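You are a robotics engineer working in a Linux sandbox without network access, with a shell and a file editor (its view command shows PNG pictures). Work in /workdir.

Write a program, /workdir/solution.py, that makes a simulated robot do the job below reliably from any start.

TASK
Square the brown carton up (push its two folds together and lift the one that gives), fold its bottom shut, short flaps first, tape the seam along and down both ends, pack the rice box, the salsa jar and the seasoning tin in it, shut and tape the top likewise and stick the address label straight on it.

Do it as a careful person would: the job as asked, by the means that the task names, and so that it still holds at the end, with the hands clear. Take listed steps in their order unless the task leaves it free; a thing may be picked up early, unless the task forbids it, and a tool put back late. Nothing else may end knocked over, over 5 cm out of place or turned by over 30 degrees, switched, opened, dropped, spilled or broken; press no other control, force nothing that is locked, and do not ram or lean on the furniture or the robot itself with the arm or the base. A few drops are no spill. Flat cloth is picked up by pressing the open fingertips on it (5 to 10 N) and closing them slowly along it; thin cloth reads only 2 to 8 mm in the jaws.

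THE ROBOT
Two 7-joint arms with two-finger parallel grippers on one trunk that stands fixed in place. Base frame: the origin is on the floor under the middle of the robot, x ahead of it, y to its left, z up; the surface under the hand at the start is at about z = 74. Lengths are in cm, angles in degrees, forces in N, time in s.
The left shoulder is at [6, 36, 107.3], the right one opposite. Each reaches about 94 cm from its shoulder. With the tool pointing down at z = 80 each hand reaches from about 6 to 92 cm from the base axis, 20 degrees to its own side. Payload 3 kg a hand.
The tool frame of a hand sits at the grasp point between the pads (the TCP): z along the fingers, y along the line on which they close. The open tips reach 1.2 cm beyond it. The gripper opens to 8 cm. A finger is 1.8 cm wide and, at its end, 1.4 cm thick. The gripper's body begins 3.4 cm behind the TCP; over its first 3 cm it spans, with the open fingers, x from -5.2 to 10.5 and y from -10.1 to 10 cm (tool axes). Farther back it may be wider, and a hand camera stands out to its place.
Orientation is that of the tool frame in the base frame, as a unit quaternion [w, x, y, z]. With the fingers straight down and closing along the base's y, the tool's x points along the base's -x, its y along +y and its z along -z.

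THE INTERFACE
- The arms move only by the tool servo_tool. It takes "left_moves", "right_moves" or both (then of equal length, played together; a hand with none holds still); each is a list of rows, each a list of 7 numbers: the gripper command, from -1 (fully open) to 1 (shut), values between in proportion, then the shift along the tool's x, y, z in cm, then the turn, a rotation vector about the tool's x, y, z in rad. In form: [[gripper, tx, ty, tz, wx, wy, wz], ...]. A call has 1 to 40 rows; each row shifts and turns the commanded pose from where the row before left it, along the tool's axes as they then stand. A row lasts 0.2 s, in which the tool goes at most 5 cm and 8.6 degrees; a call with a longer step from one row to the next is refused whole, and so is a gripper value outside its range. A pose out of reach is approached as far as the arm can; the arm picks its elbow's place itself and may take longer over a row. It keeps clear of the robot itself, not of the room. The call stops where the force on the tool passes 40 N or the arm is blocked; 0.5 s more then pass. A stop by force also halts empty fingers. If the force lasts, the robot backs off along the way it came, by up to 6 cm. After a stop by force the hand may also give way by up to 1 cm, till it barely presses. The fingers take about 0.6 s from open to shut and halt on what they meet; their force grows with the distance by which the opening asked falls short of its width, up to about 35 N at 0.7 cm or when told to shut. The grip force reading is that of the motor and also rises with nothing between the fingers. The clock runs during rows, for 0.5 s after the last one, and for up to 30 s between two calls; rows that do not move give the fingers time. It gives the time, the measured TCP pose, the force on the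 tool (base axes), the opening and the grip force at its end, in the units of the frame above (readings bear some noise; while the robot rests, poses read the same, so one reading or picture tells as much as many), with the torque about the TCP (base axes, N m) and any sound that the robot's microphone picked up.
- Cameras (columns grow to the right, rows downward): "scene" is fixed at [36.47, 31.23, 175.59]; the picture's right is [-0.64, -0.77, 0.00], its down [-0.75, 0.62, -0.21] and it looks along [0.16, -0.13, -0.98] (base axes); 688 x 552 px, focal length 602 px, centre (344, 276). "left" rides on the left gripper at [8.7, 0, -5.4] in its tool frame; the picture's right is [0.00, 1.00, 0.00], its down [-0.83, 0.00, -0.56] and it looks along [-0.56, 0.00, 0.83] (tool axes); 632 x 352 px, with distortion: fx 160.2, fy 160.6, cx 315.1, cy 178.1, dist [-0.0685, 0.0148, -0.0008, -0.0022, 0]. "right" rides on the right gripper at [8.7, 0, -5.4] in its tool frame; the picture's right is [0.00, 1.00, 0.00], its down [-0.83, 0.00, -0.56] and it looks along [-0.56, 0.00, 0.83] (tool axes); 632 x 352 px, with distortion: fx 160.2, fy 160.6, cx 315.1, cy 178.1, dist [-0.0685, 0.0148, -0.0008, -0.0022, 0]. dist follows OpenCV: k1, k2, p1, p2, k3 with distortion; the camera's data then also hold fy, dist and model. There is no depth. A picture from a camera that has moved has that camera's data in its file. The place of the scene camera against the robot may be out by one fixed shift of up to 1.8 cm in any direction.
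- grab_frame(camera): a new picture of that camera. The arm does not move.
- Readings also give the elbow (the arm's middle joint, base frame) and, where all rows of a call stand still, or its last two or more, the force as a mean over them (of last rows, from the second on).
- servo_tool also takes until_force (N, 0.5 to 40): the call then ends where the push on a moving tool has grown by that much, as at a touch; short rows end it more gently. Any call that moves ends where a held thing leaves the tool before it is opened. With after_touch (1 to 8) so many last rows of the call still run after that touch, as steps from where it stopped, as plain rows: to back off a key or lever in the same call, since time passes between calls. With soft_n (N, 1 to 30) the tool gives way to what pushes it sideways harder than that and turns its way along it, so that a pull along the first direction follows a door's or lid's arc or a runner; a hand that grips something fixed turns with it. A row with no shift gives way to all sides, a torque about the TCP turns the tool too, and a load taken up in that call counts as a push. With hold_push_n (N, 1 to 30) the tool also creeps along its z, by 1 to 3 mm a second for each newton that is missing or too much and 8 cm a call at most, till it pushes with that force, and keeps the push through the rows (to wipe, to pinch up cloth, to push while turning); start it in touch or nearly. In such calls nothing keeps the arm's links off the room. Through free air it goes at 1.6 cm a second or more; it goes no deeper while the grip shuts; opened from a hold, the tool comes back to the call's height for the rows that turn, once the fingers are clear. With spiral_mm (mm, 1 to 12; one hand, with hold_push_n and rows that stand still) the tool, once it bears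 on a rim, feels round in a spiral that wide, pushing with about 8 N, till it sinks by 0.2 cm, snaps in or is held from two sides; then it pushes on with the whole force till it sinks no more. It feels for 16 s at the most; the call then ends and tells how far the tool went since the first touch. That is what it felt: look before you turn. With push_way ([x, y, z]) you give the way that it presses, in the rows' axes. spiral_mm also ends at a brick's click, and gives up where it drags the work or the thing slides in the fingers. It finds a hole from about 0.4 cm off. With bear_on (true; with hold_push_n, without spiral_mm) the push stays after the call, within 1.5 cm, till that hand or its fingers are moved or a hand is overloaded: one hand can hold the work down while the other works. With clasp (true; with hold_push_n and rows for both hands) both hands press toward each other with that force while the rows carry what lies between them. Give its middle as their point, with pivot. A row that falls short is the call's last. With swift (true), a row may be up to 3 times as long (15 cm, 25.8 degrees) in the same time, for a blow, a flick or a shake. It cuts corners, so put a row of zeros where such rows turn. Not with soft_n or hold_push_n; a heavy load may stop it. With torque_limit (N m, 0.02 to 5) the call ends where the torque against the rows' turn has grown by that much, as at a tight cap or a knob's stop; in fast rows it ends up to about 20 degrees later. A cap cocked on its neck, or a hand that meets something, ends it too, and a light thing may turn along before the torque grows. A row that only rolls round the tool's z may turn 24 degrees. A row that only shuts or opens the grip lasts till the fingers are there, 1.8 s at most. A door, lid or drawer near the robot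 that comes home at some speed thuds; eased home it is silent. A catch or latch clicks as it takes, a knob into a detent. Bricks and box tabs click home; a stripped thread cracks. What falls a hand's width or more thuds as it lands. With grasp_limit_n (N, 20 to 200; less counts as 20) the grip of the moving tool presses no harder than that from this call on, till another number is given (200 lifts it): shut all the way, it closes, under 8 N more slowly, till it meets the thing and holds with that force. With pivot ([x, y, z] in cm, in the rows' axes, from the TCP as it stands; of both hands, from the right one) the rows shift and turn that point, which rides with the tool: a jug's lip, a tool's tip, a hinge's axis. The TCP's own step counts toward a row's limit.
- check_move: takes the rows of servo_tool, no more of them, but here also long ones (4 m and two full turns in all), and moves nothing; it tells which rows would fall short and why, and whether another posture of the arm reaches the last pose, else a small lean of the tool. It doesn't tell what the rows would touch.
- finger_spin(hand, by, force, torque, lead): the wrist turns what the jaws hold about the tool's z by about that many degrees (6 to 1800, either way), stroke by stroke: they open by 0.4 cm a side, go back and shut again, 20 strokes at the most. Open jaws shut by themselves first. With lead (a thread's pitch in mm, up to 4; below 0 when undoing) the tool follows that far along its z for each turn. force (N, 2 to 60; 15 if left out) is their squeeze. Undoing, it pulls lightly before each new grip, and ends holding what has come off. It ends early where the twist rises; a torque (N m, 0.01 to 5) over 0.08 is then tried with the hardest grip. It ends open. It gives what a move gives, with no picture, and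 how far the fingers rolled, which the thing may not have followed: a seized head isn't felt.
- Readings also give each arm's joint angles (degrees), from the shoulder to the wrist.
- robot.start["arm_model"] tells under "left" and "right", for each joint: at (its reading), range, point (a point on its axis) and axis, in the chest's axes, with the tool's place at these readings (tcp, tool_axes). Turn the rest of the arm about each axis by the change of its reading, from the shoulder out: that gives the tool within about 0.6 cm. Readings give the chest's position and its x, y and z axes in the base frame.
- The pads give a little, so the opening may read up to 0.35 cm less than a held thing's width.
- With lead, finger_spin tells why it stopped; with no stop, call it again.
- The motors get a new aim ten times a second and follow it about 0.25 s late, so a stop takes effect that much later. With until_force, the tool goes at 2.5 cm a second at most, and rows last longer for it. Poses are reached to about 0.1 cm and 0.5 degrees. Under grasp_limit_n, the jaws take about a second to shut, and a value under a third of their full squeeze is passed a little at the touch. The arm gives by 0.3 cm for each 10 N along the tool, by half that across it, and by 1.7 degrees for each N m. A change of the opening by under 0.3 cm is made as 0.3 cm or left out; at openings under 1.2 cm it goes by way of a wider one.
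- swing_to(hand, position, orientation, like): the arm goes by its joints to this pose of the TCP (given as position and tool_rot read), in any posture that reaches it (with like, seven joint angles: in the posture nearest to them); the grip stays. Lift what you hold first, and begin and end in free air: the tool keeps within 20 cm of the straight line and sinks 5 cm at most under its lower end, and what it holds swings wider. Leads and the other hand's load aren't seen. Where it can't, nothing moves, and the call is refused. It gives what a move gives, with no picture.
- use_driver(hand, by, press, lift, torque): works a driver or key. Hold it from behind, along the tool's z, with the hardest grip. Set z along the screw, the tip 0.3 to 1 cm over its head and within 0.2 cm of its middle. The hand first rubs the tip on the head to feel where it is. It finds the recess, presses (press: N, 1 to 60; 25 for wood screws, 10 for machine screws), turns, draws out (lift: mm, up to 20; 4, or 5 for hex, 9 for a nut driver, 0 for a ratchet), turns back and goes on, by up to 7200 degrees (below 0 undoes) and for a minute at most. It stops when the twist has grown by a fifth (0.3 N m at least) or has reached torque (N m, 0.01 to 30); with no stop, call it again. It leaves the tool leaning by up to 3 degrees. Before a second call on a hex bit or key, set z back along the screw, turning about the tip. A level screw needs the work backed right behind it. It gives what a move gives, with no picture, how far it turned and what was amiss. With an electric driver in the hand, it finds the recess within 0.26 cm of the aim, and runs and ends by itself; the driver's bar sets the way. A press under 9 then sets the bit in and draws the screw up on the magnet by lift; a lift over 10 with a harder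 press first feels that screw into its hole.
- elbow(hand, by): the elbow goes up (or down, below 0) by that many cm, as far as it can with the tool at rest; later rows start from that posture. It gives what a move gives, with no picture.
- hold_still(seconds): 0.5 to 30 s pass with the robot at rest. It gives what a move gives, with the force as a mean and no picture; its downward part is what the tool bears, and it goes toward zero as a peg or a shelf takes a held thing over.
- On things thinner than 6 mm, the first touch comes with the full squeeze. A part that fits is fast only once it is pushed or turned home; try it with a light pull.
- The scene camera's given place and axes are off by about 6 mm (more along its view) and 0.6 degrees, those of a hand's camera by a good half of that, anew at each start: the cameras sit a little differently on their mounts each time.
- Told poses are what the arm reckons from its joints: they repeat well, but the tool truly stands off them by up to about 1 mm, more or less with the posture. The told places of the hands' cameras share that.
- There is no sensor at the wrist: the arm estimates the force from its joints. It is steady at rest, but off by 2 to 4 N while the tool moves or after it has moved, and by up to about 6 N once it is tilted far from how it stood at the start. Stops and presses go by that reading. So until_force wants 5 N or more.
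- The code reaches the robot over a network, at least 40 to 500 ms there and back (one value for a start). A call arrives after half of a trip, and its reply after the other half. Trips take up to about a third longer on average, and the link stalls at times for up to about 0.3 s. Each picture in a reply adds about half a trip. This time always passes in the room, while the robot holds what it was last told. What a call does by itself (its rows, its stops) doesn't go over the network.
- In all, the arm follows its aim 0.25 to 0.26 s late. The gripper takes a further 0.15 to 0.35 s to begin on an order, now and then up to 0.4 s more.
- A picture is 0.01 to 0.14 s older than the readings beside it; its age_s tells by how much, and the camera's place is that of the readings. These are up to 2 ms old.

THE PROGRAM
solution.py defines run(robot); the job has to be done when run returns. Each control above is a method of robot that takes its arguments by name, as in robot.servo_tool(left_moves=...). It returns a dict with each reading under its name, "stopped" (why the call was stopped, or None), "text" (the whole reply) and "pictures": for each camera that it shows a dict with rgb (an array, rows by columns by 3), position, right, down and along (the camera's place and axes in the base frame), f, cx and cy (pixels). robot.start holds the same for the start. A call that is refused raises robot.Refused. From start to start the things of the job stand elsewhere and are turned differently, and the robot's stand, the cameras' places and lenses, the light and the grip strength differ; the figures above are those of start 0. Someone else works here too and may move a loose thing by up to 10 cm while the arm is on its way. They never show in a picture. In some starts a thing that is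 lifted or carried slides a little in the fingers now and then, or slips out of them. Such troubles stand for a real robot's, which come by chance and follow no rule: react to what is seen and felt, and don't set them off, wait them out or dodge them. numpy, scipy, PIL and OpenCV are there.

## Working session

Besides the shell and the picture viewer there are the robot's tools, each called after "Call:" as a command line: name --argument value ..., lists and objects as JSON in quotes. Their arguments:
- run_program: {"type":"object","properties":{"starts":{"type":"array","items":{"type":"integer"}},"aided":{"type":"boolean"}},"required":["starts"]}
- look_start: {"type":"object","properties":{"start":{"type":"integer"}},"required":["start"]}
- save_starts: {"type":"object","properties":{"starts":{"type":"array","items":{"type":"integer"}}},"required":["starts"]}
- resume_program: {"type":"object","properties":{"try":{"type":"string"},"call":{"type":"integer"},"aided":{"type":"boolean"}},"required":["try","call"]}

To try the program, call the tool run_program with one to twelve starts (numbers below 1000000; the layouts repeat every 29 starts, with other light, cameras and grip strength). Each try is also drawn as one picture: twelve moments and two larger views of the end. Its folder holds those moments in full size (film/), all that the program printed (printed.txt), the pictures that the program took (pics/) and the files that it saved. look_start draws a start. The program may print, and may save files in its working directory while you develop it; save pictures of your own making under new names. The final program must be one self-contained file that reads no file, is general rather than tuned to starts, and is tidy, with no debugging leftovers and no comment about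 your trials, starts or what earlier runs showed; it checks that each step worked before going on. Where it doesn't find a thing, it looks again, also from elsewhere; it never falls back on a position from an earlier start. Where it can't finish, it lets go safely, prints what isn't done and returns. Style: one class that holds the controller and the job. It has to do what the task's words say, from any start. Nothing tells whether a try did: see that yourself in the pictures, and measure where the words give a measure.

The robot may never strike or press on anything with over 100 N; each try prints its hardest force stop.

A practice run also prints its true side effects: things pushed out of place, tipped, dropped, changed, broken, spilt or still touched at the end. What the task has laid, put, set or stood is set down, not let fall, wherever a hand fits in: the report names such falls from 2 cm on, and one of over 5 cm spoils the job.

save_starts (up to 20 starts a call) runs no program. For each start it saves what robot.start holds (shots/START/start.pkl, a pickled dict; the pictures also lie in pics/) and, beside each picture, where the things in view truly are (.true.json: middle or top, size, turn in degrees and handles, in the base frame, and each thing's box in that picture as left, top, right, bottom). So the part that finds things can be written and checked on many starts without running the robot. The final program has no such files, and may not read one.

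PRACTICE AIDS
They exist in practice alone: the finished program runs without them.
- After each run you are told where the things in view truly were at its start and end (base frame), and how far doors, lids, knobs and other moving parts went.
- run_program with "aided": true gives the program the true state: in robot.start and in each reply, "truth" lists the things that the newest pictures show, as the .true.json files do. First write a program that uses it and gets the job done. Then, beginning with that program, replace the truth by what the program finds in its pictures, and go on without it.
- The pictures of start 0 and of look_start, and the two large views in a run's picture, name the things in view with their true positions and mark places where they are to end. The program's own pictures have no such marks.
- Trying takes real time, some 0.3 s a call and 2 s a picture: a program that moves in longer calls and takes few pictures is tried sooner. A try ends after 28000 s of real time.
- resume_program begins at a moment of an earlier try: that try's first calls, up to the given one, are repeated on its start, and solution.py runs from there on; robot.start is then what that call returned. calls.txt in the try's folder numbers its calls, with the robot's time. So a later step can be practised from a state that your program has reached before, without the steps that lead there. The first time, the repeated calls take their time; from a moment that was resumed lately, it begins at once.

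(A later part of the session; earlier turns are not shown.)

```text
truly, parts that move: brown carton back bottom flap turns from 90 (shut) to 0 (open) degrees: 0 at the start, 0 to 90.3 on the way, 90 at the end; brown carton back wall turns from 90 (shut) to 0 (open) degrees: 178 at the start, 45 to 178 on the way, 90.3 at the end; brown carton back top flap turns from 90 (shut) to 0 (open) degrees: 0 at the start, -42.6 to 90 on the way, 89.7 at the end; brown carton front bottom flap turns from 90 (shut) to 0 (open) degrees: 0 at the start, 0 to 90.3 on the way, 90 at the end; brown carton left bottom flap turns from 90 (shut) to 0 (open) degrees: 0 at the start, 0 to 163.7 on the way, 89.7 at the end; brown carton left wall turns from 90 (shut) to 0 (open) degrees: 2 at the start, 2 to 135 on the way, 89.7 at the end; brown carton front top flap turns from 90 (shut) to 0 (open) degrees: 0 at the start, -42.1 to 90 on the way, 89.9 at the end; brown carton left top flap turns from 90 (shut) to 0 (open) degrees: 0 at the start, -82.8 to 92.7 on the way, 89.7 at the end
FAILED 15 lay the label on it it does not look done
1@38:stopped in row 5 (right hand): the held thing left the tool; | 1@49:notdone | 11@398:stopped in row 13 (right hand): the held thing left the tool | 11@408:notdone | 13@496:it found no way there; nothing moved | 13@513:notdone | 15@644:notdone | 15@669:notdone

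start 2053: the program ran to its end; ended at 1200 s after 634 calls; force stops 0; side effects: none; picture: runs/108_start2053/film.png
truly, at the start (base frame, cm): brown carton middle [60.7, 19.7, 74.2], turned -93.0 degrees; rice box middle [68.8, 39.2, 77.6], turned 45.0 degrees; brown carton inside top [56.3, 19.9, 82.3], turned -93.0 degrees; salsa jar middle [59.4, -12.9, 77.5], turned -101.0 degrees; seasoning tin middle [55.4, 38.4, 77.7], turned -75.0 degrees; address label middle [82.0, 38.7, 81.5], turned -78.0 degrees; brown carton back top flap middle [68.9, 3.2, 75.1], turned to 0.0 degrees (shut 90.0, open 0.0); brown carton back wall middle [59.8, 3.7, 75.1], turned to 178.0 degrees (shut 90.0, open 0.0); brown carton back bottom flap middle [50.7, 4.2, 75.1], turned to 0.0 degrees (shut 90.0, open 0.0); brown carton front top flap middle [69.8, 19.2, 74.2], turned to 0.0 degrees (shut 90.0, open 0.0); brown carton left top flap middle [69.6, 22.7, 74.8], turned to 0.0 degrees (shut 90.0, open 0.0); brown carton left wall middle [60.9, 23.2, 74.8], turned to 2.0 degrees (shut 90.0, open 0.0); brown carton front bottom flap middle [51.6, 20.2, 74.2], turned to 0.0 degrees (shut 90.0, open 0.0); brown carton left bottom flap middle [52.2, 23.7, 74.8], turned to 0.0 degrees (shut 90.0, open 0.0); red tape gun middle [67.5, -26.3, 76.9], turned 12.0 degrees; leaflet middle [99.2, 7.1, 87.3], turned -100.0 degrees
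truly, at the end (base frame, cm): brown carton middle [57.2, 15.7, 79.2], turned 11.0 degrees; address label middle [58.1, 11.5, 84.5], turned -78.0 degrees; brown carton front top flap middle [58.0, 11.7, 84.3], turned to 90.0 degrees (shut 90.0, open 0.0); brown carton back top flap middle [60.2, 3.8, 84.3], turned to 89.5 degrees (shut 90.0, open 0.0); brown carton left top flap middle [51.6, 6.4, 83.9], turned to 89.7 degrees (shut 90.0, open 0.0); brown carton right top flap middle [66.6, 9.1, 83.9], turned to 89.7 degrees (shut 90.0, open 0.0); brown carton back wall middle [61.0, -0.2, 79.2], turned to 92.3 degrees (shut 90.0, open 0.0); brown carton left wall middle [47.6, 5.4, 79.2], turned to 87.7 degrees (shut 90.0, open 0.0); red tape gun middle [67.7, -26.3, 76.9], turned 13.0 degrees
truly, parts that move: brown carton back top flap turns from 90 (shut) to 0 (open) degrees: 0 at the start, -42 to 90 on the way, 89.5 at the end; brown carton back wall turns from 90 (shut) to 0 (open) degrees: 178 at the start, 45 to 178 on the way, 92.3 at the end; brown carton back bottom flap turns from 90 (shut) to 0 (open) degrees: 0 at the start, 0 to 90.3 on the way, 90 at the end; brown carton front top flap turns from 90 (shut) to 0 (open) degrees: 0 at the start, -42.2 to 90 on the way, 90 at the end; brown carton left top flap turns from 90 (shut) to 0 (open) degrees: 0 at the start, -83.1 to 93.7 on the way, 89.7 at the end; brown carton left wall turns from 90 (shut) to 0 (open) degrees: 2 at the start, 2 to 135 on the way, 87.7 at the end; brown carton front bottom flap turns from 90 (shut) to 0 (open) degrees: 0 at the start, 0 to 90.4 on the way, 90 at the end; brown carton left bottom flap turns from 90 (shut) to 0 (open) degrees: 0 at the start, 0 to 164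 on the way, 89.7 at the end
all done
4@200:notdone

start 2059: the program ran to its end; ended at 959 s after 516 calls; force stops 0; side effects: none; picture: runs/108_start2059/film.png
truly, at the start (base frame, cm): brown carton middle [46.5, 24.0, 74.2], turned -90.0 degrees; rice box middle [39.5, 56.7, 77.6], turned 18.0 degrees; brown carton inside top [42.0, 24.0, 82.3], turned -90.0 degrees; salsa jar middle [36.0, -9.8, 77.5], turned -90.0 degrees; seasoning tin middle [43.1, 47.5, 77.7], turned 86.0 degrees; address label middle [57.0, 53.0, 81.5], turned -90.0 degrees; brown carton back top flap middle [55.6, 8.0, 75.1], turned to 0.0 degrees (shut 90.0, open 0.0); brown carton back wall middle [46.5, 8.0, 75.1], turned to 178.0 degrees (shut 90.0, open 0.0); label feeder middle [59.6, 53.0, 77.7], turned -90.0 degrees; red tape gun middle [50.4, -18.1, 76.9], turned 10.0 degrees; brown carton back bottom flap middle [37.4, 8.0, 75.1], turned to 0.0 degrees (shut 90.0, open 0.0); brown carton front top flap middle [55.6, 24.0, 74.2], turned to 0.0 degrees (shut 90.0, open 0.0); brown carton left bottom flap middle [37.7, 27.5, 74.8], turned to 0.0 degrees (shut 90.0, open 0.0); brown carton left wall middle [46.5, 27.5, 74.8], turned to 2.0 degrees (shut 90.0, open 0.0); brown carton left top flap middle [55.2, 27.5, 74.8], turned to 0.0 degrees (shut 90.0, open 0.0); brown carton front bottom flap middle [37.4, 24.0, 74.2], turned to 0.0 degrees (shut 90.0, open 0.0)
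truly, at the end (base frame, cm): brown carton middle [46.7, 23.2, 79.2], turned 18.0 degrees; address label middle [48.2, 19.4, 84.5], turned -71.0 degrees; brown carton front top flap middle [47.9, 19.4, 84.3], turned to 90.1 degrees (shut 90.0, open 0.0); brown carton back top flap middle [51.0, 11.7, 84.3], turned to 89.8 degrees (shut 90.0, open 0.0); brown carton left top flap middle [42.2, 13.4, 83.9], turned to 89.8 degrees (shut 90.0, open 0.0); brown carton right top flap middle [56.8, 17.7, 83.9], turned to 89.8 degrees (shut 90.0, open 0.0); brown carton back wall middle [52.3, 7.9, 79.2], turned to 92.3 degrees (shut 90.0, open 0.0); red tape gun middle [50.5, -18.0, 76.9], turned 11.0 degrees; brown carton left wall middle [38.3, 12.0, 79.2], turned to 87.7 degrees (shut 90.0, open 0.0); brown carton right wall middle [60.6, 19.1, 79.2], turned to 87.7 degrees (shut 90.0, open 0.0); label feeder middle [59.6, 53.0, 77.7], turned -90.0 degrees
truly, parts that move: brown carton back top flap turns from 90 (shut) to 0 (open) degrees: 0 at the start, -42.3 to 90.3 on the way, 89.8 at the end; brown carton back wall turns from 90 (shut) to 0 (open) degrees: 178 at the start, 45 to 178 on the way, 92.3 at the end; brown carton back bottom flap turns from 90 (shut) to 0 (open) degrees: 0 at the start, 0 to 90.3 on the way, 90 at the end; brown carton front top flap turns from 90 (shut) to 0 (open) degrees: 0 at the start, -43.3 to 90.3 on the way, 90.1 at the end; brown carton left bottom flap turns from 90 (shut) to 0 (open) degrees: 0 at the start, 0 to 160.3 on the way, 89.7 at the end; brown carton left wall turns from 90 (shut) to 0 (open) degrees: 2 at the start, 2 to 135 on the way, 87.7 at the end; brown carton left top flap turns from 90 (shut) to 0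 (open) degrees: 0 at the start, -83.3 to 91.9 on the way, 89.8 at the end; brown carton front bottom flap turns from 90 (shut) to 0 (open) degrees: 0 at the start, 0 to 90.3 on the way, 90 at the end
all done
11@271:stopped in row 3 (left hand): the held thing left the tool;  | 11@282:notdone

start 2060: the program ran to its end; ended at 1060 s after 536 calls; force stops 0; side effects: none; picture: runs/108_start2060/film.png
truly, at the start (base frame, cm): rice box middle [46.9, 48.3, 77.6], turned 131.0 degrees; brown carton inside top [41.6, 17.4, 82.3], turned -10.0 degrees; salsa jar middle [30.0, 1.6, 77.5], turned -140.0 degrees; seasoning tin middle [38.2, 55.1, 77.7], turned -91.0 degrees; address label middle [61.8, 52.5, 81.5], turned -94.0 degrees; brown carton back bottom flap middle [56.5, 10.0, 75.1], turned to 0.0 degrees (shut 90.0, open 0.0); brown carton front bottom flap middle [40.8, 12.8, 74.2], turned to 0.0 degrees (shut 90.0, open 0.0); brown carton left bottom flap middle [37.4, 13.8, 74.8], turned to 0.0 degrees (shut 90.0, open 0.0); brown carton back wall middle [58.1, 19.0, 75.1], turned to 178.0 degrees (shut 90.0, open 0.0); red tape gun middle [54.2, -11.0, 76.9], turned 21.0 degrees; brown carton left wall middle [38.9, 22.4, 74.8], turned to 2.0 degrees (shut 90.0, open 0.0); brown carton left top flap middle [40.4, 31.0, 74.8], turned to 0.0 degrees (shut 90.0, open 0.0); brown carton back top flap middle [59.7, 27.9, 75.1], turned to 0.0 degrees (shut 90.0, open 0.0); brown carton front top flap middle [44.0, 30.7, 74.2], turned to 0.0 degrees (shut 90.0, open 0.0); leaflet middle [83.3, 19.6, 87.3], turned -93.0 degrees; label feeder middle [64.4, 52.3, 77.7], turned -94.0 degrees
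truly, at the end (base frame, cm): brown carton middle [51.9, 19.3, 79.2], turned 11.0 degrees; address label middle [53.2, 15.2, 84.5], turned -79.0 degrees; brown carton front top flap middle [52.7, 15.3, 84.3], turned to 90.0 degrees (shut 90.0, open 0.0); brown carton back top flap middle [54.9, 7.4, 84.3], turned to 89.6 degrees (shut 90.0, open 0.0); brown carton left top flap middle [46.3, 10.0, 83.9], turned to 89.7 degrees (shut 90.0, open 0.0); brown carton right top flap middle [61.3, 12.7, 83.9], turned to 89.7 degrees (shut 90.0, open 0.0); brown carton back wall middle [55.7, 3.4, 79.2], turned to 92.3 degrees (shut 90.0, open 0.0); red tape gun middle [54.3, -10.7, 76.9], turned 21.0 degrees; brown carton left wall middle [42.3, 9.1, 79.2], turned to 87.7 degrees (shut 90.0, open 0.0); brown carton right wall middle [65.2, 13.7, 79.2], turned to 87.7 degrees (shut 90.0, open 0.0); label feeder middle [64.4, 52.3, 77.7], turned -94.0 degrees
truly, parts that move: brown carton back bottom flap turns from 90 (shut) to 0 (open) degrees: 0 at the start, 0 to 90.3 on the way, 90 at the end; brown carton front bottom flap turns from 90 (shut) to 0 (open) degrees: 0 at the start, 0 to 90.3 on the way, 90 at the end; brown carton left bottom flap turns from 90 (shut) to 0 (open) degrees: 0 at the start, 0 to 163.5 on the way, 89.7 at the end; brown carton back wall turns from 90 (shut) to 0 (open) degrees: 178 at the start, 45 to 178 on the way, 92.3 at the end; brown carton left wall turns from 90 (shut) to 0 (open) degrees: 2 at the start, 2 to 135 on the way, 87.7 at the end; brown carton left top flap turns from 90 (shut) to 0 (open) degrees: 0 at the start, -83 to 92.5 on the way, 89.7 at the end; brown carton back top flap turns from 90 (shut) to 0 (open)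 degrees: 0 at the start, -42.9 to 90 on the way, 89.6 at the end; brown carton front top flap turns from 90 (shut) to 0 (open) degrees: 0 at the start, -42.9 to 90 on the way, 90 at the end
all done

start 2063: the program ran to its end; ended at 903 s after 533 calls; force stops 0; side effects: none; picture: runs/108_start2063/film.png
truly, at the start (base frame, cm): brown carton middle [48.9, 13.7, 74.2], turned -10.0 degrees; rice box middle [50.9, 49.7, 77.6], turned 53.0 degrees; brown carton inside top [48.2, 9.3, 82.3], turned -10.0 degrees; salsa jar middle [46.5, -7.9, 77.5], turned -104.0 degrees; seasoning tin middle [47.1, 34.1, 77.7], turned -30.0 degrees; address label middle [66.6, 43.4, 81.5], turned -64.0 degrees; brown carton left bottom flap middle [44.0, 5.6, 74.8], turned to 0.0 degrees (shut 90.0, open 0.0); brown carton front bottom flap middle [47.4, 4.7, 74.2], turned to 0.0 degrees (shut 90.0, open 0.0); brown carton left wall middle [45.5, 14.2, 74.8], turned to 2.0 degrees (shut 90.0, open 0.0); brown carton left top flap middle [46.9, 22.9, 74.8], turned to 0.0 degrees (shut 90.0, open 0.0); brown carton front top flap middle [50.5, 22.7, 74.2], turned to 0.0 degrees (shut 90.0, open 0.0); label feeder middle [68.9, 44.6, 77.7], turned -64.0 degrees; brown carton back bottom flap middle [63.2, 2.0, 75.1], turned to 0.0 degrees (shut 90.0, open 0.0); red tape gun middle [56.2, -27.2, 76.9], turned -3.0 degrees; brown carton back wall middle [64.7, 11.0, 75.1], turned to 178.0 degrees (shut 90.0, open 0.0)
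truly, at the end (base frame, cm): brown carton middle [48.8, 21.3, 79.2], turned 16.0 degrees; address label middle [50.7, 17.3, 84.5], turned -73.0 degrees; brown carton front top flap middle [49.9, 17.4, 84.3], turned to 90.0 degrees (shut 90.0, open 0.0); brown carton back top flap middle [52.8, 9.7, 84.3], turned to 89.8 degrees (shut 90.0, open 0.0); brown carton left top flap middle [44.0, 11.6, 83.9], turned to 89.7 degrees (shut 90.0, open 0.0); brown carton back wall middle [53.9, 5.8, 79.2], turned to 92.3 degrees (shut 90.0, open 0.0); brown carton right top flap middle [58.7, 15.5, 83.9], turned to 89.7 degrees (shut 90.0, open 0.0); brown carton left wall middle [40.1, 10.3, 79.2], turned to 87.7 degrees (shut 90.0, open 0.0); red tape gun middle [56.7, -27.2, 76.9], turned -3.0 degrees; label feeder middle [69.0, 44.6, 77.7], turned -63.0 degrees
truly, parts that move: brown carton left bottom flap turns from 90 (shut) to 0 (open) degrees: 0 at the start, 0 to 162.1 on the way, 89.7 at the end; brown carton front bottom flap turns from 90 (shut) to 0 (open) degrees: 0 at the start, 0 to 90.3 on the way, 90 at the end; brown carton left wall turns from 90 (shut) to 0 (open) degrees: 2 at the start, 2 to 135 on the way, 87.7 at the end; brown carton left top flap turns from 90 (shut) to 0 (open) degrees: 0 at the start, -83.3 to 94.2 on the way, 89.7 at the end; brown carton front top flap turns from 90 (shut) to 0 (open) degrees: 0 at the start, -42.5 to 90.2 on the way, 90 at the end; brown carton back bottom flap turns from 90 (shut) to 0 (open) degrees: 0 at the start, 0 to 90.3 on the way, 90 at the end; brown carton back wall turns from 90 (shut) to 0 (open) degrees: 178 at the start, 45 to 178 on the way, 92.3 at the end; brown carton back top flap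 turns from 90 (shut) to 0 (open) degrees: 0 at the start, -41.8 to 90.2 on the way, 89.8 at the end
all done

start 2064: the program ran to its end; ended at 886 s after 524 calls; force stops 0; side effects: none; picture: runs/108_start2064/film.png
truly, at the start (base frame, cm): rice box middle [50.6, 33.9, 77.6], turned 177.0 degrees; brown carton inside top [52.0, 19.0, 82.3], turned -90.0 degrees; salsa jar middle [46.0, -14.8, 77.5], turned -90.0 degrees; seasoning tin middle [59.0, 56.3, 77.7], turned -115.0 degrees; address label middle [67.0, 48.0, 81.5], turned -90.0 degrees; brown carton back bottom flap middle [47.4, 3.0, 75.1], turned to 0.0 degrees (shut 90.0, open 0.0); brown carton back wall middle [56.5, 3.0, 75.1], turned to 178.0 degrees (shut 90.0, open 0.0); label feeder middle [69.6, 48.0, 77.7], turned -90.0 degrees; brown carton back top flap middle [65.6, 3.0, 75.1], turned to 0.0 degrees (shut 90.0, open 0.0); brown carton front bottom flap middle [47.4, 19.0, 74.2], turned to 0.0 degrees (shut 90.0, open 0.0); brown carton left bottom flap middle [47.8, 22.5, 74.8], turned to 0.0 degrees (shut 90.0, open 0.0); brown carton left wall middle [56.5, 22.5, 74.8], turned to 2.0 degrees (shut 90.0, open 0.0); brown carton front top flap middle [65.6, 19.0, 74.2], turned to 0.0 degrees (shut 90.0, open 0.0); red tape gun middle [60.4, -23.1, 76.9], turned 10.0 degrees; brown carton left top flap middle [65.2, 22.5, 74.8], turned to 0.0 degrees (shut 90.0, open 0.0)
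truly, at the end (base frame, cm): brown carton middle [53.9, 20.0, 79.2], turned 10.0 degrees; address label middle [54.6, 15.8, 84.5], turned -79.0 degrees; brown carton front top flap middle [54.6, 16.0, 84.3], turned to 90.0 degrees (shut 90.0, open 0.0); brown carton back top flap middle [56.7, 8.0, 84.3], turned to 89.8 degrees (shut 90.0, open 0.0); brown carton left top flap middle [48.1, 10.8, 83.9], turned to 89.7 degrees (shut 90.0, open 0.0); brown carton right top flap middle [63.2, 13.2, 83.9], turned to 89.7 degrees (shut 90.0, open 0.0); brown carton back wall middle [57.4, 4.0, 79.2], turned to 92.3 degrees (shut 90.0, open 0.0); red tape gun middle [60.2, -23.1, 76.9], turned 11.0 degrees; brown carton left wall middle [44.2, 9.9, 79.2], turned to 87.7 degrees (shut 90.0, open 0.0); label feeder middle [69.6, 48.0, 77.7], turned -90.0 degrees
truly, parts that move: brown carton back bottom flap turns from 90 (shut) to 0 (open) degrees: 0 at the start, 0 to 90.3 on the way, 90 at the end; brown carton back wall turns from 90 (shut) to 0 (open) degrees: 178 at the start, 45 to 178 on the way, 92.3 at the end; brown carton back top flap turns from 90 (shut) to 0 (open) degrees: 0 at the start, -41.6 to 90.2 on the way, 89.8 at the end; brown carton front bottom flap turns from 90 (shut) to 0 (open) degrees: 0 at the start, 0 to 90.3 on the way, 90 at the end; brown carton left bottom flap turns from 90 (shut) to 0 (open) degrees: 0 at the start, 0 to 162.9 on the way, 89.7 at the end; brown carton left wall turns from 90 (shut) to 0 (open) degrees: 2 at the start, 2 to 135 on the way, 87.7 at the end; brown carton front top flap turns from 90 (shut) to 0 (open) degrees: 0 at the start, -42.8 to 90.2 on the way, 90 at the end; brown carton left top flap turns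 from 90 (shut) to 0 (open) degrees: 0 at the start, -82.8 to 90.8 on the way, 89.7 at the end
all done
```

```bash
cd /workdir && grep -n "stuck label" runs/108_start*/log.txt | cut -c1-220; grep -n "def labelled" -A45 src/d_job.py
```

```text
runs/108_start2031/log.txt:292:[481 t917]   stuck label [50.  22.  16.6] 0.76 None None
runs/108_start2031/log.txt:319:[554 t1005]   stuck label [50. 22. 17.] 0.75 None None
runs/108_start2036/log.txt:284:[472 t936]   stuck label [55.8 14.2  9.8] 0.74 None None
runs/108_start2036/log.txt:310:[538 t1029]   stuck label [55.8 14.2  9.8] 0.73 None None
runs/108_start2037/log.txt:282:[447 t789]   stuck label [61.2 17.2  8.6] 0.78 None None
runs/108_start2037/log.txt:308:[513 t864]   stuck label [61.2 17.3  8.4] 0.79 None None
runs/108_start2038/log.txt:295:[482 t936]   stuck label [53.8 15.6  9.8] 0.79 None None
runs/108_start2038/log.txt:321:[545 t1023]   stuck label [53.8 15.5 10.2] 0.79 None None
runs/108_start2039/log.txt:301:[485 t900]   stuck label [48.4 21.4 17.6] 0.76 None None
runs/108_start2039/log.txt:327:[549 t985]   stuck label [48.4 21.4 17.6] 0.76 None None
runs/108_start2044/log.txt:324:[525 t966]   stuck label [46.  21.9 21.3] 0.80 None None
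runs/108_start2044/log.txt:350:[583 t1038]   stuck label [46.  21.9 20.7] 0.80 None None
runs/108_start2045/log.txt:436:[644 t1204]   stuck label [ 59.5 -19.9  12. ] 0.52 None None
runs/108_start2045/log.txt:447:[669 t1247]   stuck label [ 59.5 -19.9  12. ] 0.52 None None
runs/108_start2045/log.txt:458:[695 t1293]   stuck label [ 59.6 -20.   11.3] 0.53 None None
runs/108_start2045/log.txt:469:[721 t1340]   stuck label [ 59.6 -19.9  11.5] 0.52 None None
runs/108_start2045/log.txt:480:[747 t1386]   stuck label [ 59.6 -20.   11.7] 0.53 None None
runs/108_start2045/log.txt:491:[773 t1432]   stuck label [ 59.5 -19.9  11.7] 0.53 None None
runs/108_start2053/log.txt:345:[567 t1108]   stuck label [57.9 11.5 12.1] 0.82 None None
runs/108_start2053/log.txt:371:[633 t1199]   stuck label [58.  11.5 11.8] 0.82 None None
runs/108_start2059/log.txt:286:[454 t870]   stuck label [48.  19.1 18.6] 0.73 None None
runs/108_start2059/log.txt:312:[516 t958]   stuck label [48.1 19.2 18.8] 0.74 None None
runs/108_start2060/log.txt:289:[473 t970]   stuck label [53.1 15.1 10.8] 0.68 None None
runs/108_start2060/log.txt:315:[535 t1058]   stuck label [53.1 15.1 10.5] 0.68 None None
runs/108_start2063/log.txt:289:[468 t824]   stuck label [50.6 17.3 17.1] 0.77 None None
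runs/108_start2063/log.txt:315:[533 t903]   stuck label [50.6 17.2 17.1] 0.78 None None
runs/108_start2064/log.txt:283:[456 t802]   stuck label [54.4 15.7 10.5] 0.80 None None
runs/108_start2064/log.txt:309:[523 t886]   stuck label [54.4 15.7 10.7] 0.81 None None
497:    def labelled(self):
498-        """Whether the label is seen lying straight on the carton."""
499-        views = self.inspect("top taped")
500-        place = self.places["carton"]
501-        self.label, merit = fit(views, "stuck label", [(*(frame(place) @ LABEL_PLACE)[:2, 3], place[2])])
502-        return merit > 0.55 and abs(wrap(self.label[2] - place[2], 180)) < 10
503-
504-    def press_label(self):
505-        """Dab the label down all over; wiping would drag the carton along."""
506-        pose = frame(self.label, TABLE + UPRIGHT + SKIN + TIP)
507-        hand, way = self.enter_best([[pose @ shift(x, 0, 1) @ pointing(-Z, side * X) for x in np.linspace(4.6, -4.6, 5)]
508-                                     for side in (1, -1)], 0)
509-        for opening, spots in ((0, way), (4, way[::-1])):
510-            self.grip(opening, hand)
511-            for spot in spots:
512-                self.go(hand, spot, shift(z=-0.6) @ spot, step=1, rest=1)
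513-                self.feel(hand, -Z, 7)
514-                self.go(hand, spot, step=1)
515-
516-    # The job
517-
518-    def get_clear(self, hand):
519-        """Back off and rise. An arm that is folded up has to reach out before it can rise or swing."""
520-        self.aim[hand] = self.pose(hand)
521-        self.shunned[hand].append(self.joints(hand))
522-        out = (self.aim[hand][:3, 3] - self.arms[hand]["points"][1]) * (1, 1, 0)
523-        for length in (0, 7):
524-            with contextlib.suppress(*self.troubles):
525-                outward = shift(*length * out / np.linalg.norm(out))
526-                self.go(hand, outward @ self.aim[hand] @ shift(z=-2), step=1, jolts=2)
527-                self.rise(hand)
528-                if self.aim[hand][0, 3] < 33:
529-                    above = at_height(self.aim[hand], HIGH + 8)
530-                    self.go(hand, above, shift(42 - above[0, 3]) @ above)
531-                return
532-
533-    def let_go(self):
534-        """After a mishap, get both hands clear, and put back what they hold or find what they have lost."""
535-        for _ in range(4):
536-            for hand in HANDS:
537-                self.get_clear(hand)
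538-            with contextlib.suppress(*self.troubles):
539-                if self.held and self.holding():
540-                    self.put_back()
541-                elif self.held:
542-                    self.find(self.release().name)
```

```bash
cd /workdir && ls runs/108_start2045/ && tail -30 runs/108_start2045/log.txt | cut -c1-250; cat runs/108_start2045/printed.txt | tail -5; ls runs/108_start2045/pics | tail
```

```text
calls.txt
film
film.png
log.txt
pics
printed.txt
solution.py
state0.pkl
state1.pkl
state10.pkl
state11.pkl
state12.pkl
state13.pkl
state14.pkl
state15.pkl
state2.pkl
state3.pkl
state4.pkl
state5.pkl
state6.pkl
state7.pkl
state8.pkl
state9.pkl
state99.pkl
v004.pkl
v005.pkl
v008.pkl
v009.pkl
v012.pkl
v013.pkl
v019.pkl
v021.pkl
v025.pkl
v026.pkl
v032.pkl
v034.pkl
v044.pkl
v045.pkl
v048.pkl
v049.pkl
v056.pkl
v058.pkl
v065.pkl
v067.pkl
v090.pkl
v091.pkl
v101.pkl
v102.pkl
v110.pkl
v111.pkl
v123.pkl
v124.pkl
v140.pkl
v141.pkl
v158.pkl
v159.pkl
v170.pkl
v172.pkl
v228.pkl
v229.pkl
v238.pkl
v245.pkl
v266.pkl
v267.pkl
v282.pkl
v283.pkl
v296.pkl
v297.pkl
v304.pkl
v306.pkl
v332.pkl
v334.pkl
v352.pkl
v353.pkl
v360.pkl
v362.pkl
v383.pkl
v384.pkl
v390.pkl
v392.pkl
v403.pkl
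v404.pkl
v407.pkl
v408.pkl
v416.pkl
v418.pkl
v435.pkl
v436.pkl
v453.pkl
v454.pkl
v466.pkl
v467.pkl
v479.pkl
v481.pkl
v512.pkl
v513.pkl
v520.pkl
v522.pkl
v589.pkl
v590.pkl
v599.pkl
v606.pkl
v616.pkl
v643.pkl
v644.pkl
v648.pkl
v649.pkl
v668.pkl
v669.pkl
v673.pkl
v674.pkl
v694.pkl
v695.pkl
v699.pkl
v700.pkl
v720.pkl
v721.pkl
v725.pkl
v726.pkl
v746.pkl
v747.pkl
v751.pkl
v752.pkl
v772.pkl
v773.pkl
[708 t1319]      mv r [ 55.7 -20.7  87.4] F[-3.3 -3.1 -1.1] w1.4
[709 t1320]      mv r [ 56.6 -20.5  88.8] F[-2.8 -2.1 -0.9] w4.4
[710 t1323]      mv r [ 56.4 -20.5  87.2] F[ 0.2 -0.1  0.2] w4.4
[715 t1328]      felt 1.0 [-0.2, 0.2, 0.4, 4.4] 8.5 w 4.3
[721 t1340]   see top taped [ 60.2 -23.9  12.2] 0.61 moved [ 0.  -0.1 -0.5] 
[721 t1340]   stuck label [ 59.6 -19.9  11.5] 0.52 None None
[721 t1340] NOT DONE
[722 t1344]      swing right [ 52.   3. -48. 107.   4.  81.   7.] off 2.0
[729 t1353]      swing right [ 89. -43. -68. 138. -86.  37. -27.] off 4.0
[732 t1356]      mv r [ 58.6 -20.1  96.2] F[-2.3 -1.1  0.5] w0.0
[733 t1364]      mv r [ 55.7 -20.8  87.1] F[-3.8 -0.9  1.3] w0.0
[734 t1365]      mv r [ 55.7 -20.8  87.5] F[-2.5 -1.9 -0.9] w1.4
[735 t1367]      mv r [ 56.6 -20.6  88.7] F[-2.5 -1.5 -2.3] w4.4
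[736 t1369]      mv r [ 56.5 -20.6  87.2] F[-0.8 -0.7  0.6] w4.4
[741 t1374]      felt 1.0 [0.4, 1.4, 2.2, 5.6] 8.7 w 4.34
[747 t1386]   see top taped [ 60.1 -23.9  12.5] 0.61 moved [-0.1  0.   0.2] 
[747 t1386]   stuck label [ 59.6 -20.   11.7] 0.53 None None
[747 t1386] NOT DONE
[748 t1389]      swing right [ 55.   3. -51. 107.   4.  81.   7.] off 5.0
[755 t1398]      swing right [ 89. -44. -68. 138. -86.  37. -27.] off 4.0
[758 t1402]      mv r [ 58.5 -20.1  96.1] F[-2.8 -2.4 -1.2] w0.0
[759 t1409]      mv r [ 55.7 -20.7  87.1] F[-3.4 -2.5  0. ] w0.0
[760 t1411]      mv r [ 55.6 -20.8  87.5] F[-3.4 -1.  -1.6] w1.4
[761 t1412]      mv r [ 56.6 -20.6  88.7] F[-5.  -1.5 -1.1] w4.4
[762 t1415]      mv r [ 56.4 -20.6  87.2] F[-0.7 -1.4  1.3] w4.4
[767 t1420]      felt 1.0 [0.3, 0.3, 1.3, 4.8] 8.0 w 4.32
[773 t1432]   see top taped [ 60.2 -23.8  12.5] 0.61 moved [0. 0. 0.] 
[773 t1432]   stuck label [ 59.5 -19.9  11.7] 0.53 None None
[773 t1432] NOT DONE
[773 t1432] END real 1501
FAILED 15 lay the label on it it does not look done
1@38:stopped in row 5 (right hand): the held thing left the tool; | 1@49:notdone | 11@398:stopped in row 13 (right hand): the held thing left the tool | 11@408:notdone | 13@496:it found no way there; nothing moved | 13@513:notdone | 15@644:notdone | 15@669:notdone
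848_right.json
848_right.png
852_left.json
852_left.png
853_right.json
853_right.png
874_left.json
874_left.png
875_right.json
875_right.png
```

```bash
cd /workdir && cat dev/vs.py | head -60; grep -n "stuck label" -B3 -A14 src/a_models.py | head -90; grep -n "^def fit" -A60 src/b_sight.py
```

```text
from vw import *
# vs.py run:call[:name] ... -> /tmp/o.png, with the believed outline of the named thing
ims=[]
for a in sys.argv[1:]:
    run,n,*name=a.split(':'); d=load(run,int(n)); v=d['view']; im=np.ascontiguousarray(raw(v,130))
    for nm in name:
        model=d['state'] if nm=='carton' else nm
        if nm in d['places']:
            for _,pts in MODELS[model]: cv2.polylines(im,[cv2.convexHull(np.int32(project(v,apply(frame(d['places'][nm]),pts))*16))],True,(255,0,255),1,shift=4)
    cv2.putText(im,a,(3,13),0,0.45,(0,255,255),1); ims.append(im[:,40:590])
grid(ims,2)
91-            ("orange", drum(3.6, 0.9, 5.3, (0.9, 5.4))), ("red", drum(3.6, 0.9, 3.8, (5.5,)))],
92-    "label": [("slate dark", box((-3.3, 8.5), both_ways(6.0), (0, 7.4))),
93-              ("white", box(both_ways(5.7), both_ways(3.8), (7.5,)))],
94:    "stuck label": [("white", box(both_ways(5.7), both_ways(3.8), (UPRIGHT + SKIN,)))],
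95-    "leaflet": [(colour, apply(LEAFLET, box((0,), ys, zs))) for colour, ys, zs in (
96-        ("white", both_ways(21), (0, 10)), ("brown", (-4.4, 4.4), (2.3, 7.8)), ("brown", (-18.5, -9), (1.2, 8.2)))],
97-}
98-GOODS = "rice", "jar", "tin"
99-THINGS = "leaflet", "gun", "label", *GOODS
100-SEEN, FAIRLY_SEEN, WELL_SEEN = 0.1, 0.25, 0.4       # the merits of fits, up to one that leaves no doubt
101-YAWS = {"jar": (0,), "flat": range(0, 180, 15), "rice": range(0, 180, 20), "tin": range(0, 180, 30),
102-        "leaflet": range(-75, 76, 15)}
103-GLANCES = np.array([(0, 0), (-5, 22), (-5, -22), (10, 0)])      # where else to look from
183:def fit(views, name, starts, fine=True):
184-    """Fit a thing's model to the views from some places: the best place, and its merit up to 1."""
185-    model = MODELS[name]
186-    size = np.ptp(np.concatenate([points for _, points in model])[:, :2], axis=0).max()
187-    lever = 0 if name == "jar" else 115 / size
188-    stages = [(4 + size / 6, 2 + 16 / size, 0.6 + size / 30, 3), (2.5, 4 + 60 / size, 0.3, 4)]
189-    if name == "tin" and fine:      # from afar it looks much the same when it stands crosswise
190-        starts = [starts[0], np.add(starts[0], (0, 0, 90))]
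191-    for reach, scale, step, rounds in stages[:1 + fine]:
192-        match = matcher(views, model, starts, reach, scale)
193-
194-        def score(place):
195-            totals = match(place).sum(0)
196-            return totals[0] / (totals[2] + 1e-9)
197-
198-        starts = [climb(score, start, (step, step, step * lever), rounds) for start in sorted(starts, key=score)[-2:]]
199-    x, y, yaw = max(starts, key=score)
200-    totals = match((x, y, yaw))
201-    rim, body = totals[0], totals[1:].sum(0)
202-    parts = totals[1:, 0] / (totals[1:, 1] + 0.03 * body[2] + 1e-9)
203-    merit = (rim[0] / (rim[1] + 1e-9) + body[0] / (body[1] + 1e-9) + parts.min()) / 3
204-    if any("pale" in colours for colours, _ in model):       # a patch that is merely pale is nothing
205-        merit = min(merit, 2 * parts.max() - 0.3)
206-    return np.array([x, y, wrap(yaw)]), merit * min(1, 2.5 * body[1] / (body[2] + 1e-9))
207-
208-
209-def search(views, name, centre, radius, others, table):
210-    """Fit a thing from patches within a radius, on the table and clear of others: the best place and its merit."""
211-    others = {model: place for model, place in others.items() if model != "flat" or name in THINGS}
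212-    views, blocks = [without(view, others) for view in views], blocks_of(others)
213-    xs, ys = np.meshgrid(*(np.arange(c - radius, c + radius, 0.4) for c in centre[:2]))
214-    found = []
215-    for colours, points in MODELS[name]:
216-        colour = colours.split()[0]
217-        middle, expected = points.mean(0), cv2.contourArea(cv2.convexHull(np.float32(points[:, :2])))
218-        patches, tried = [], []
219-        for view in views if colour != "silver" else ():
220-            pixels = project(view, np.dstack([xs, ys, np.full_like(xs, TABLE + middle[2])]))
221-            mask = evidence(sample(view["rgb"], pixels), colour) * sample(view["seen"], pixels) > 0
222-            mask = cv2.morphologyEx(np.uint8(mask), cv2.MORPH_CLOSE, np.ones((3, 3), np.uint8))
223-            _, _, stats, centres = cv2.connectedComponentsWithStats(mask)
224-            patches += zip(np.abs(np.log(0.16 * stats[1:, 4] / expected)), (xs[0, 0], ys[0, 0]) + 0.4 * centres[1:])
225-        for misfit, spot in sorted(patches, key=lambda patch: patch[0]):
226-            out = table @ (*spot, 1)        # only the near edge is sure
227-            free = (out[0] < 3 and out.max() < 20 and np.linalg.norm(spot) < 115
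228-                    and clearance(np.array([*spot, TABLE + 0.5, 0]), blocks) > 0)
229-            if free and misfit < 2 and len(tried) < 10 and all(np.linalg.norm(spot - other) > 2 for other in tried):
230-                tried.append(spot)
231-                found.append(fit(views, name, [(*spot - apply(turn(Z, yaw), [middle])[0, :2], yaw)
232-                                               for yaw in YAWS.get(name, range(0, 360, 20))], False))
233-    if not found:
234-        return None, -1
235-    return fit(views, name, [max(found, key=lambda item: item[1])[0]])
236-
237-
238-def flat_turn(views, place):
239-    """0 if the flat carton shows the slots between its flaps left of its middle, else 180."""
240-    xs, ys = np.meshgrid(np.r_[-12:-6:0.3, 6:12:0.3], np.arange(2, 5, 0.1))
241-    depths = []
242-    for yaw in (0, 180):
243-        points = apply(frame(place) @ turn(Z, yaw), np.dstack([xs, ys, np.full_like(xs, 0.9)]))
```

```bash
cd /workdir && sed -n 395,440p runs/108_start2045/log.txt | cut -c1-200; sed -n 440,503p src/d_job.py
```

```text
[563 t1069]      mv l [ 66.9 -22.1  88.1] F[-3.6  0.9  7.5] w7.94
[564 t1071]    >> heard: rip 
[564 t1071]      mv r [ 36.8 -28.5  98.9] F[ 0.3 -2.5  2.6] w2.2
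[565 t1077]      mv r [ 30.7 -29.9  92. ] F[ 0.4 -1.6 -2.7] w2.18
[570 t1082]    >> heard: rip 
[571 t1083]      felt 1.2 [0.6, 0.2, 1.1, 4.8, 6.2] 5.1 w 2.21
[572 t1086]    >> heard: rip 
[572 t1086]      mv r [ 32.  -29.6  88.8] F[-6.1 -3.1 -0.9] w2.24
[573 t1089]    >> heard: snap 
[573 t1089]      mv r [ 34.1 -29.1  97.1] F[ 0.5 -0.7 -1.4] w2.21
[574 t1093]      mv l [ 64.4 -10.5 102.1] F[-1.  -0.7 -1.2] w8.0 r [ 52.5 -33.4 115.5] F[ 0.8 -1.1 -1.6] w2.21
[576 t1097]      swing right [  65.   61. -130.  143.   57.   84.  -78.] off 1.0
[579 t1100]      holding gun True 2.18 grip 25.8
[580 t1101]      mv r [ 34.8 -64.4  79. ] F[-1.9 -0.9 -4.3] w2.18
[581 t1104]      mv r [ 34.8 -64.5  76.5] F[-1.3 -1.6 -3.1] w2.18
[583 t1107]      mv r [ 34.8 -64.5  76.7] F[-1.9 -2.1 -0.6] w4.58
[590 t1115]   see top taped [ 60.1 -23.9  12.4] 0.86 moved [-0.   0.2  0. ] 
[590 t1115]   merits top taped=0.86 top folded=0.82
[590 t1115]   tape? [-10.5  10.6] True
[595 t1125]      swing right [ 61. -38. -40. 138. -25.  74.  22.] off 0.0
[598 t1128]      mv r [ 44.9 -27.2  93.6] F[-0.5 -0.9  0.7] w7.99
[599 t1128]   tape? [-11.8   8.6] True
[605 t1138]      mv r [ 74.8 -23.5  93.5] F[-1.2 -1.3 -0.2] w7.99
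[606 t1138]   tape? [11.8  8.6] True
[606 t1138] STEP 14 put the tape gun back
[606 t1138] STEP 15 lay the label on it
[606 t1138]   chose ['right', 45, -1] 0s
[612 t1148]      swing right [  2.  26.  19.  90. -52.  33. -29.] off 1.0
[615 t1151]      mv r [ 81.6 -12.4  86.3] F[-2.5 -2.8 -0.7] w4.58
[616 t1151]   see label [ 89.4 -13.5  -7.1] 0.31 moved [-0.5 -0.1  0. ] err None None
[617 t1154]      mv r [ 85.1 -12.8  82.9] F[-2.9 -2.2 -1. ] w4.58
[618 t1156]      mv r [ 85.1 -12.8  82.9] F[-4.5 -1.6 -2.1] w1.39
[620 t1159]      mv r [ 85.9 -12.9  83.8] F[-1.7 -2.1  0.9] w0.04
[626 t1171]      swing right [ 89. -44. -68. 138. -86.  37. -28.] off 4.0
[629 t1174]      mv r [ 58.5 -20.1  96.2] F[-3.  -2.7  1. ] w0.04
[630 t1181]      mv r [ 55.7 -20.7  87. ] F[-2.2 -1.2  0.2] w0.04
[631 t1183]      mv r [ 55.7 -20.7  87.4] F[-2.7 -1.6 -1.1] w1.44
[632 t1184]      mv r [ 56.5 -20.5  88.8] F[-4.  -2.4 -2.2] w4.44
[633 t1187]      mv r [ 56.4 -20.6  87.2] F[ 0.4 -1.1  0.4] w4.44
[638 t1192]      felt 1.0 [-0.4, 0.6, 0.9, 4.9] 9.5 w 4.33
[644 t1204]   see top taped [ 60.3 -23.9  12.8] 0.61 moved [0.1 0.  0.4] 
[644 t1204]   stuck label [ 59.5 -19.9  12. ] 0.52 None None
[644 t1204] NOT DONE
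[645 t1207]      swing right [ 54.   4. -50. 107.   4.  81.   7.] off 4.0
[652 t1215]      swing right [ 89. -44. -68. 138. -86.  37. -28.] off 4.0
[655 t1219]      mv r [ 58.5 -20.1  96.1] F[-3.  -2.7 -0.6] w0.0
            self.set_aside(name, work, placed(frame(work), lattice(*bounds(self.state))))
        held = self.pick(name, HANDS, onward)
        self.set_down(onward(held.grasp, held.width)[1], 1.2)

    def packed(self, name):
        """Whether the carton is seen to be fuller than before."""
        area = filling(self.inspect("spread"), frame(self.places["carton"]))
        if area < self.filled + 11:
            return False
        self.filled = area
        self.places.pop(name, None)
        return True

    # The label

    def peel_label(self):
        """Pinch the label by its overhang, and peel it off its feeder."""
        feeder, carton = frame(self.places["label"]), frame(self.places["carton"])

        def label_costs(hand, tilt, side):
            way, blocks = feeder @ peeling(tilt, side), self.obstacles("label")
            yield abs(tilt - 45) / 10 + crowding(clearance(hand_balls(way), blocks).min(), 1.5)
            yield self.effort({hand: way}, blocks)
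            yield self.effort({hand: carton @ (laying(side) + leaving(side))}, self.obstacles("carton"))

        hand, tilt, side = self.choose((option, label_costs(*option))
                                       for option in itertools.product(HANDS, (37, 45, 53), (1, -1)))
        way = feeder @ peeling(tilt, side)
        self.enter_alone(hand, way, 4.6, self.obstacles("label"))
        self.go(hand, way[0], rest=1)
        if not self.still_there([hand], "label"):
            raise RuntimeError("the label is not where it was")
        self.peeler = hand, side
        self.go(hand, way[1], step=1, rest=1)
        self.grip(1.4, hand)
        self.go(hand, way[2], step=0.4, jolts=1)
        self.load[hand] = [(0, 0, z, 3) for z in (4, 8)]
        self.grip(0, hand)
        self.go(hand, *way[3:], step=0.7, jolts=1)

    def stick_label(self):
        """Peel the label off, unless it hangs on a finger already, and lay it on the carton from its far end on."""
        if self.peeler is None or self.track(self.look(self.places["label"]), "label", FAIRLY_SEEN):
            self.peel_label()
        hand, side = self.peeler
        down, off = (frame(self.places["carton"]) @ way(side) for way in (laying, leaving))
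        self.enter_alone(hand, [*down, *off], 0, self.obstacles("carton"))
        self.go(hand, down[0], rest=3)
        self.go(hand, *down[1:], step=0.4, rest=5)
        self.opening[hand], self.load[hand] = 1.4, ()
        self.go(hand, shift(z=0.4) @ down[-1], rest=4)
        self.opening[hand] = LABEL_GAP
        self.go(hand, off[0], step=0.8, rest=3)
        self.go(hand, *off[1:-2], step=0.4, rest=1)
        self.feel(hand, -Z, 7)
        self.go(hand, *off[-3:], step=0.4)

    def labelled(self):
        """Whether the label is seen lying straight on the carton."""
        views = self.inspect("top taped")
        place = self.places["carton"]
        self.label, merit = fit(views, "stuck label", [(*(frame(place) @ LABEL_PLACE)[:2, 3], place[2])])
        return merit > 0.55 and abs(wrap(self.label[2] - place[2], 180)) < 10
```

```bash
cd /workdir && dev/py dev/vs.py 108_start2045:643:carton 108_start2045:644:carton 108_start2060:472:carton 108_start2060:473:carton 2>&1 | tail -3; ls -la /tmp/m.png /tmp/o.png; grep -n "def inspect" -A25 src/d_job.py src/c_motion.py; grep -n "def matcher" -A45 src/b_sight.py
```

```text
-rw-r--r-- 1 agent agent 1081535 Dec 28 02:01 /tmp/m.png
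-rw-r--r-- 1 agent agent  557961 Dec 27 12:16 /tmp/o.png
src/d_job.py:85:    def inspect(self, *states):
src/d_job.py-86-        """Look at the carton, and take the one of these states that it shows best."""
src/d_job.py-87-        height = max(HIGH, TABLE + 18 + max(bounds(state)[1][2] for state in states))
src/d_job.py-88-        for offset in GLANCES:
src/d_job.py-89-            views = self.look(self.places["carton"][:2] + offset, height)
src/d_job.py-90-            self.state = max(states, key=lambda state: fit(views, state, [self.places["carton"]])[1])
src/d_job.py-91-            if self.track(views, "carton"):
src/d_job.py-92-                for name in THINGS[1:]:
src/d_job.py-93-                    if name in self.places:
src/d_job.py-94-                        self.track([without(view, self.others(name)) for view in views], name, WELL_SEEN)
src/d_job.py-95-                return views
src/d_job.py-96-        raise RuntimeError("the carton is not as it should be")
src/d_job.py-97-
src/d_job.py-98-    # Choosing where to work
src/d_job.py-99-
src/d_job.py-100-    def support(self, points):
src/d_job.py-101-        """How far the outermost of some points lies inside the table's edge."""
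src/d_job.py-102-        return -(np.asarray(points)[..., :2] @ self.table[:, :2].T + self.table[:, 2]).max()
src/d_job.py-103-
src/d_job.py-104-    def spots(self):
src/d_job.py-105-        """Places for the carton on the table, each with a first cost."""
src/d_job.py-106-        start, corners = self.places["carton"], box(both_ways(LONG), both_ways(WIDE), (0,))
src/d_job.py-107-        for place in box(range(40, 73, 2), range(-40, 31, 2), range(-48, 37, 6)):
src/d_job.py-108-            support = self.support(apply(frame(place), corners))
src/d_job.py-109-            if support > -3:
src/d_job.py-110-                yield place, (np.linalg.norm((place - start)[:2]) / 25 + abs(place[2] - start[2]) / 100
129:def matcher(views, model, places, reach, scale):
130-    """A function that tells how well a model matches the views, within a reach of these places.
131-
132-    Each view is laid out flat at the model's top, with `scale` pixels to the cm. The model is painted
133-    on it part by part, with a rim round it that should have none of the parts' first colours.
134-    """
135-    z = TABLE + max(points[:, 2].max() for _, points in model)
136-    colours, sheets = list(dict(model)), []
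137-    for view in views:
138-        cover = np.concatenate([np.concatenate(outlines(view, model, place, z)) for place in places])
139-        low, high = cover.min(0) - reach, cover.max(0) + reach
140-        xs, ys = np.meshgrid(*(np.arange(a, min(b, a + 120), 1 / scale) for a, b in zip(low, high)))
141-        pixels = project(view, np.dstack([xs, ys, np.full_like(xs, z)]))
142-        seen = sample(view["seen"], pixels)
143-        rgb = sample(view["rgb"], pixels) * (seen > 0)[..., None]
144-        rim = -np.max([evidence(rgb, colour.split()[0]) for colour in colours], 0)
145-        weight = 1 / np.sum((view["eye"][:3, 3] - (*places[0][:2], z)) ** 2)
146-        sheets.append((view, low, weight, seen, [rim * seen, *(evidence(rgb, colour) * seen for colour in colours)]))
147-
148-    def match(place):
149-        """For the rim and for each colour: the evidence in it, the area that is seen, and its whole area."""
150-        totals = np.zeros((len(colours) + 1, 3))
151-        for view, low, weight, seen, maps in sheets:
152-            canvas = np.zeros(seen.shape, np.uint8)
153-            hulls = [cv2.convexHull(np.int32(np.round((outline - low) * scale * 16)))
154-                     for outline in outlines(view, model, place, z)]
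155-            cv2.polylines(canvas, hulls, True, 1, int(2 * RIM * scale), shift=4)
156-            for (colour, _), hull in zip(model, hulls):
157-                cv2.fillConvexPoly(canvas, hull, colours.index(colour) + 2, shift=4)
158-            for index, values in enumerate(maps):
159-                mask = cv2.compare(canvas, index + 1, cv2.CMP_EQ)
160-                area = weight * cv2.countNonZero(mask)
161-                totals[index] += area * cv2.mean(values, mask)[0], area * cv2.mean(seen, mask)[0], area
162-        return totals
163-
164-    return match
165-
166-
167-def climb(score, place, steps, rounds):
168-    """Go uphill from a place, with steps that are halved so many times."""
169-    place, steps, best = np.array(place, float), np.array(steps, float), score(place)
170-    for _ in range(rounds):
171-        for _ in range(8):
172-            start = best
173-            for move in np.r_[np.diag(steps), -np.diag(steps)]:
174-                value = score(place + move) if move.any() else best
```

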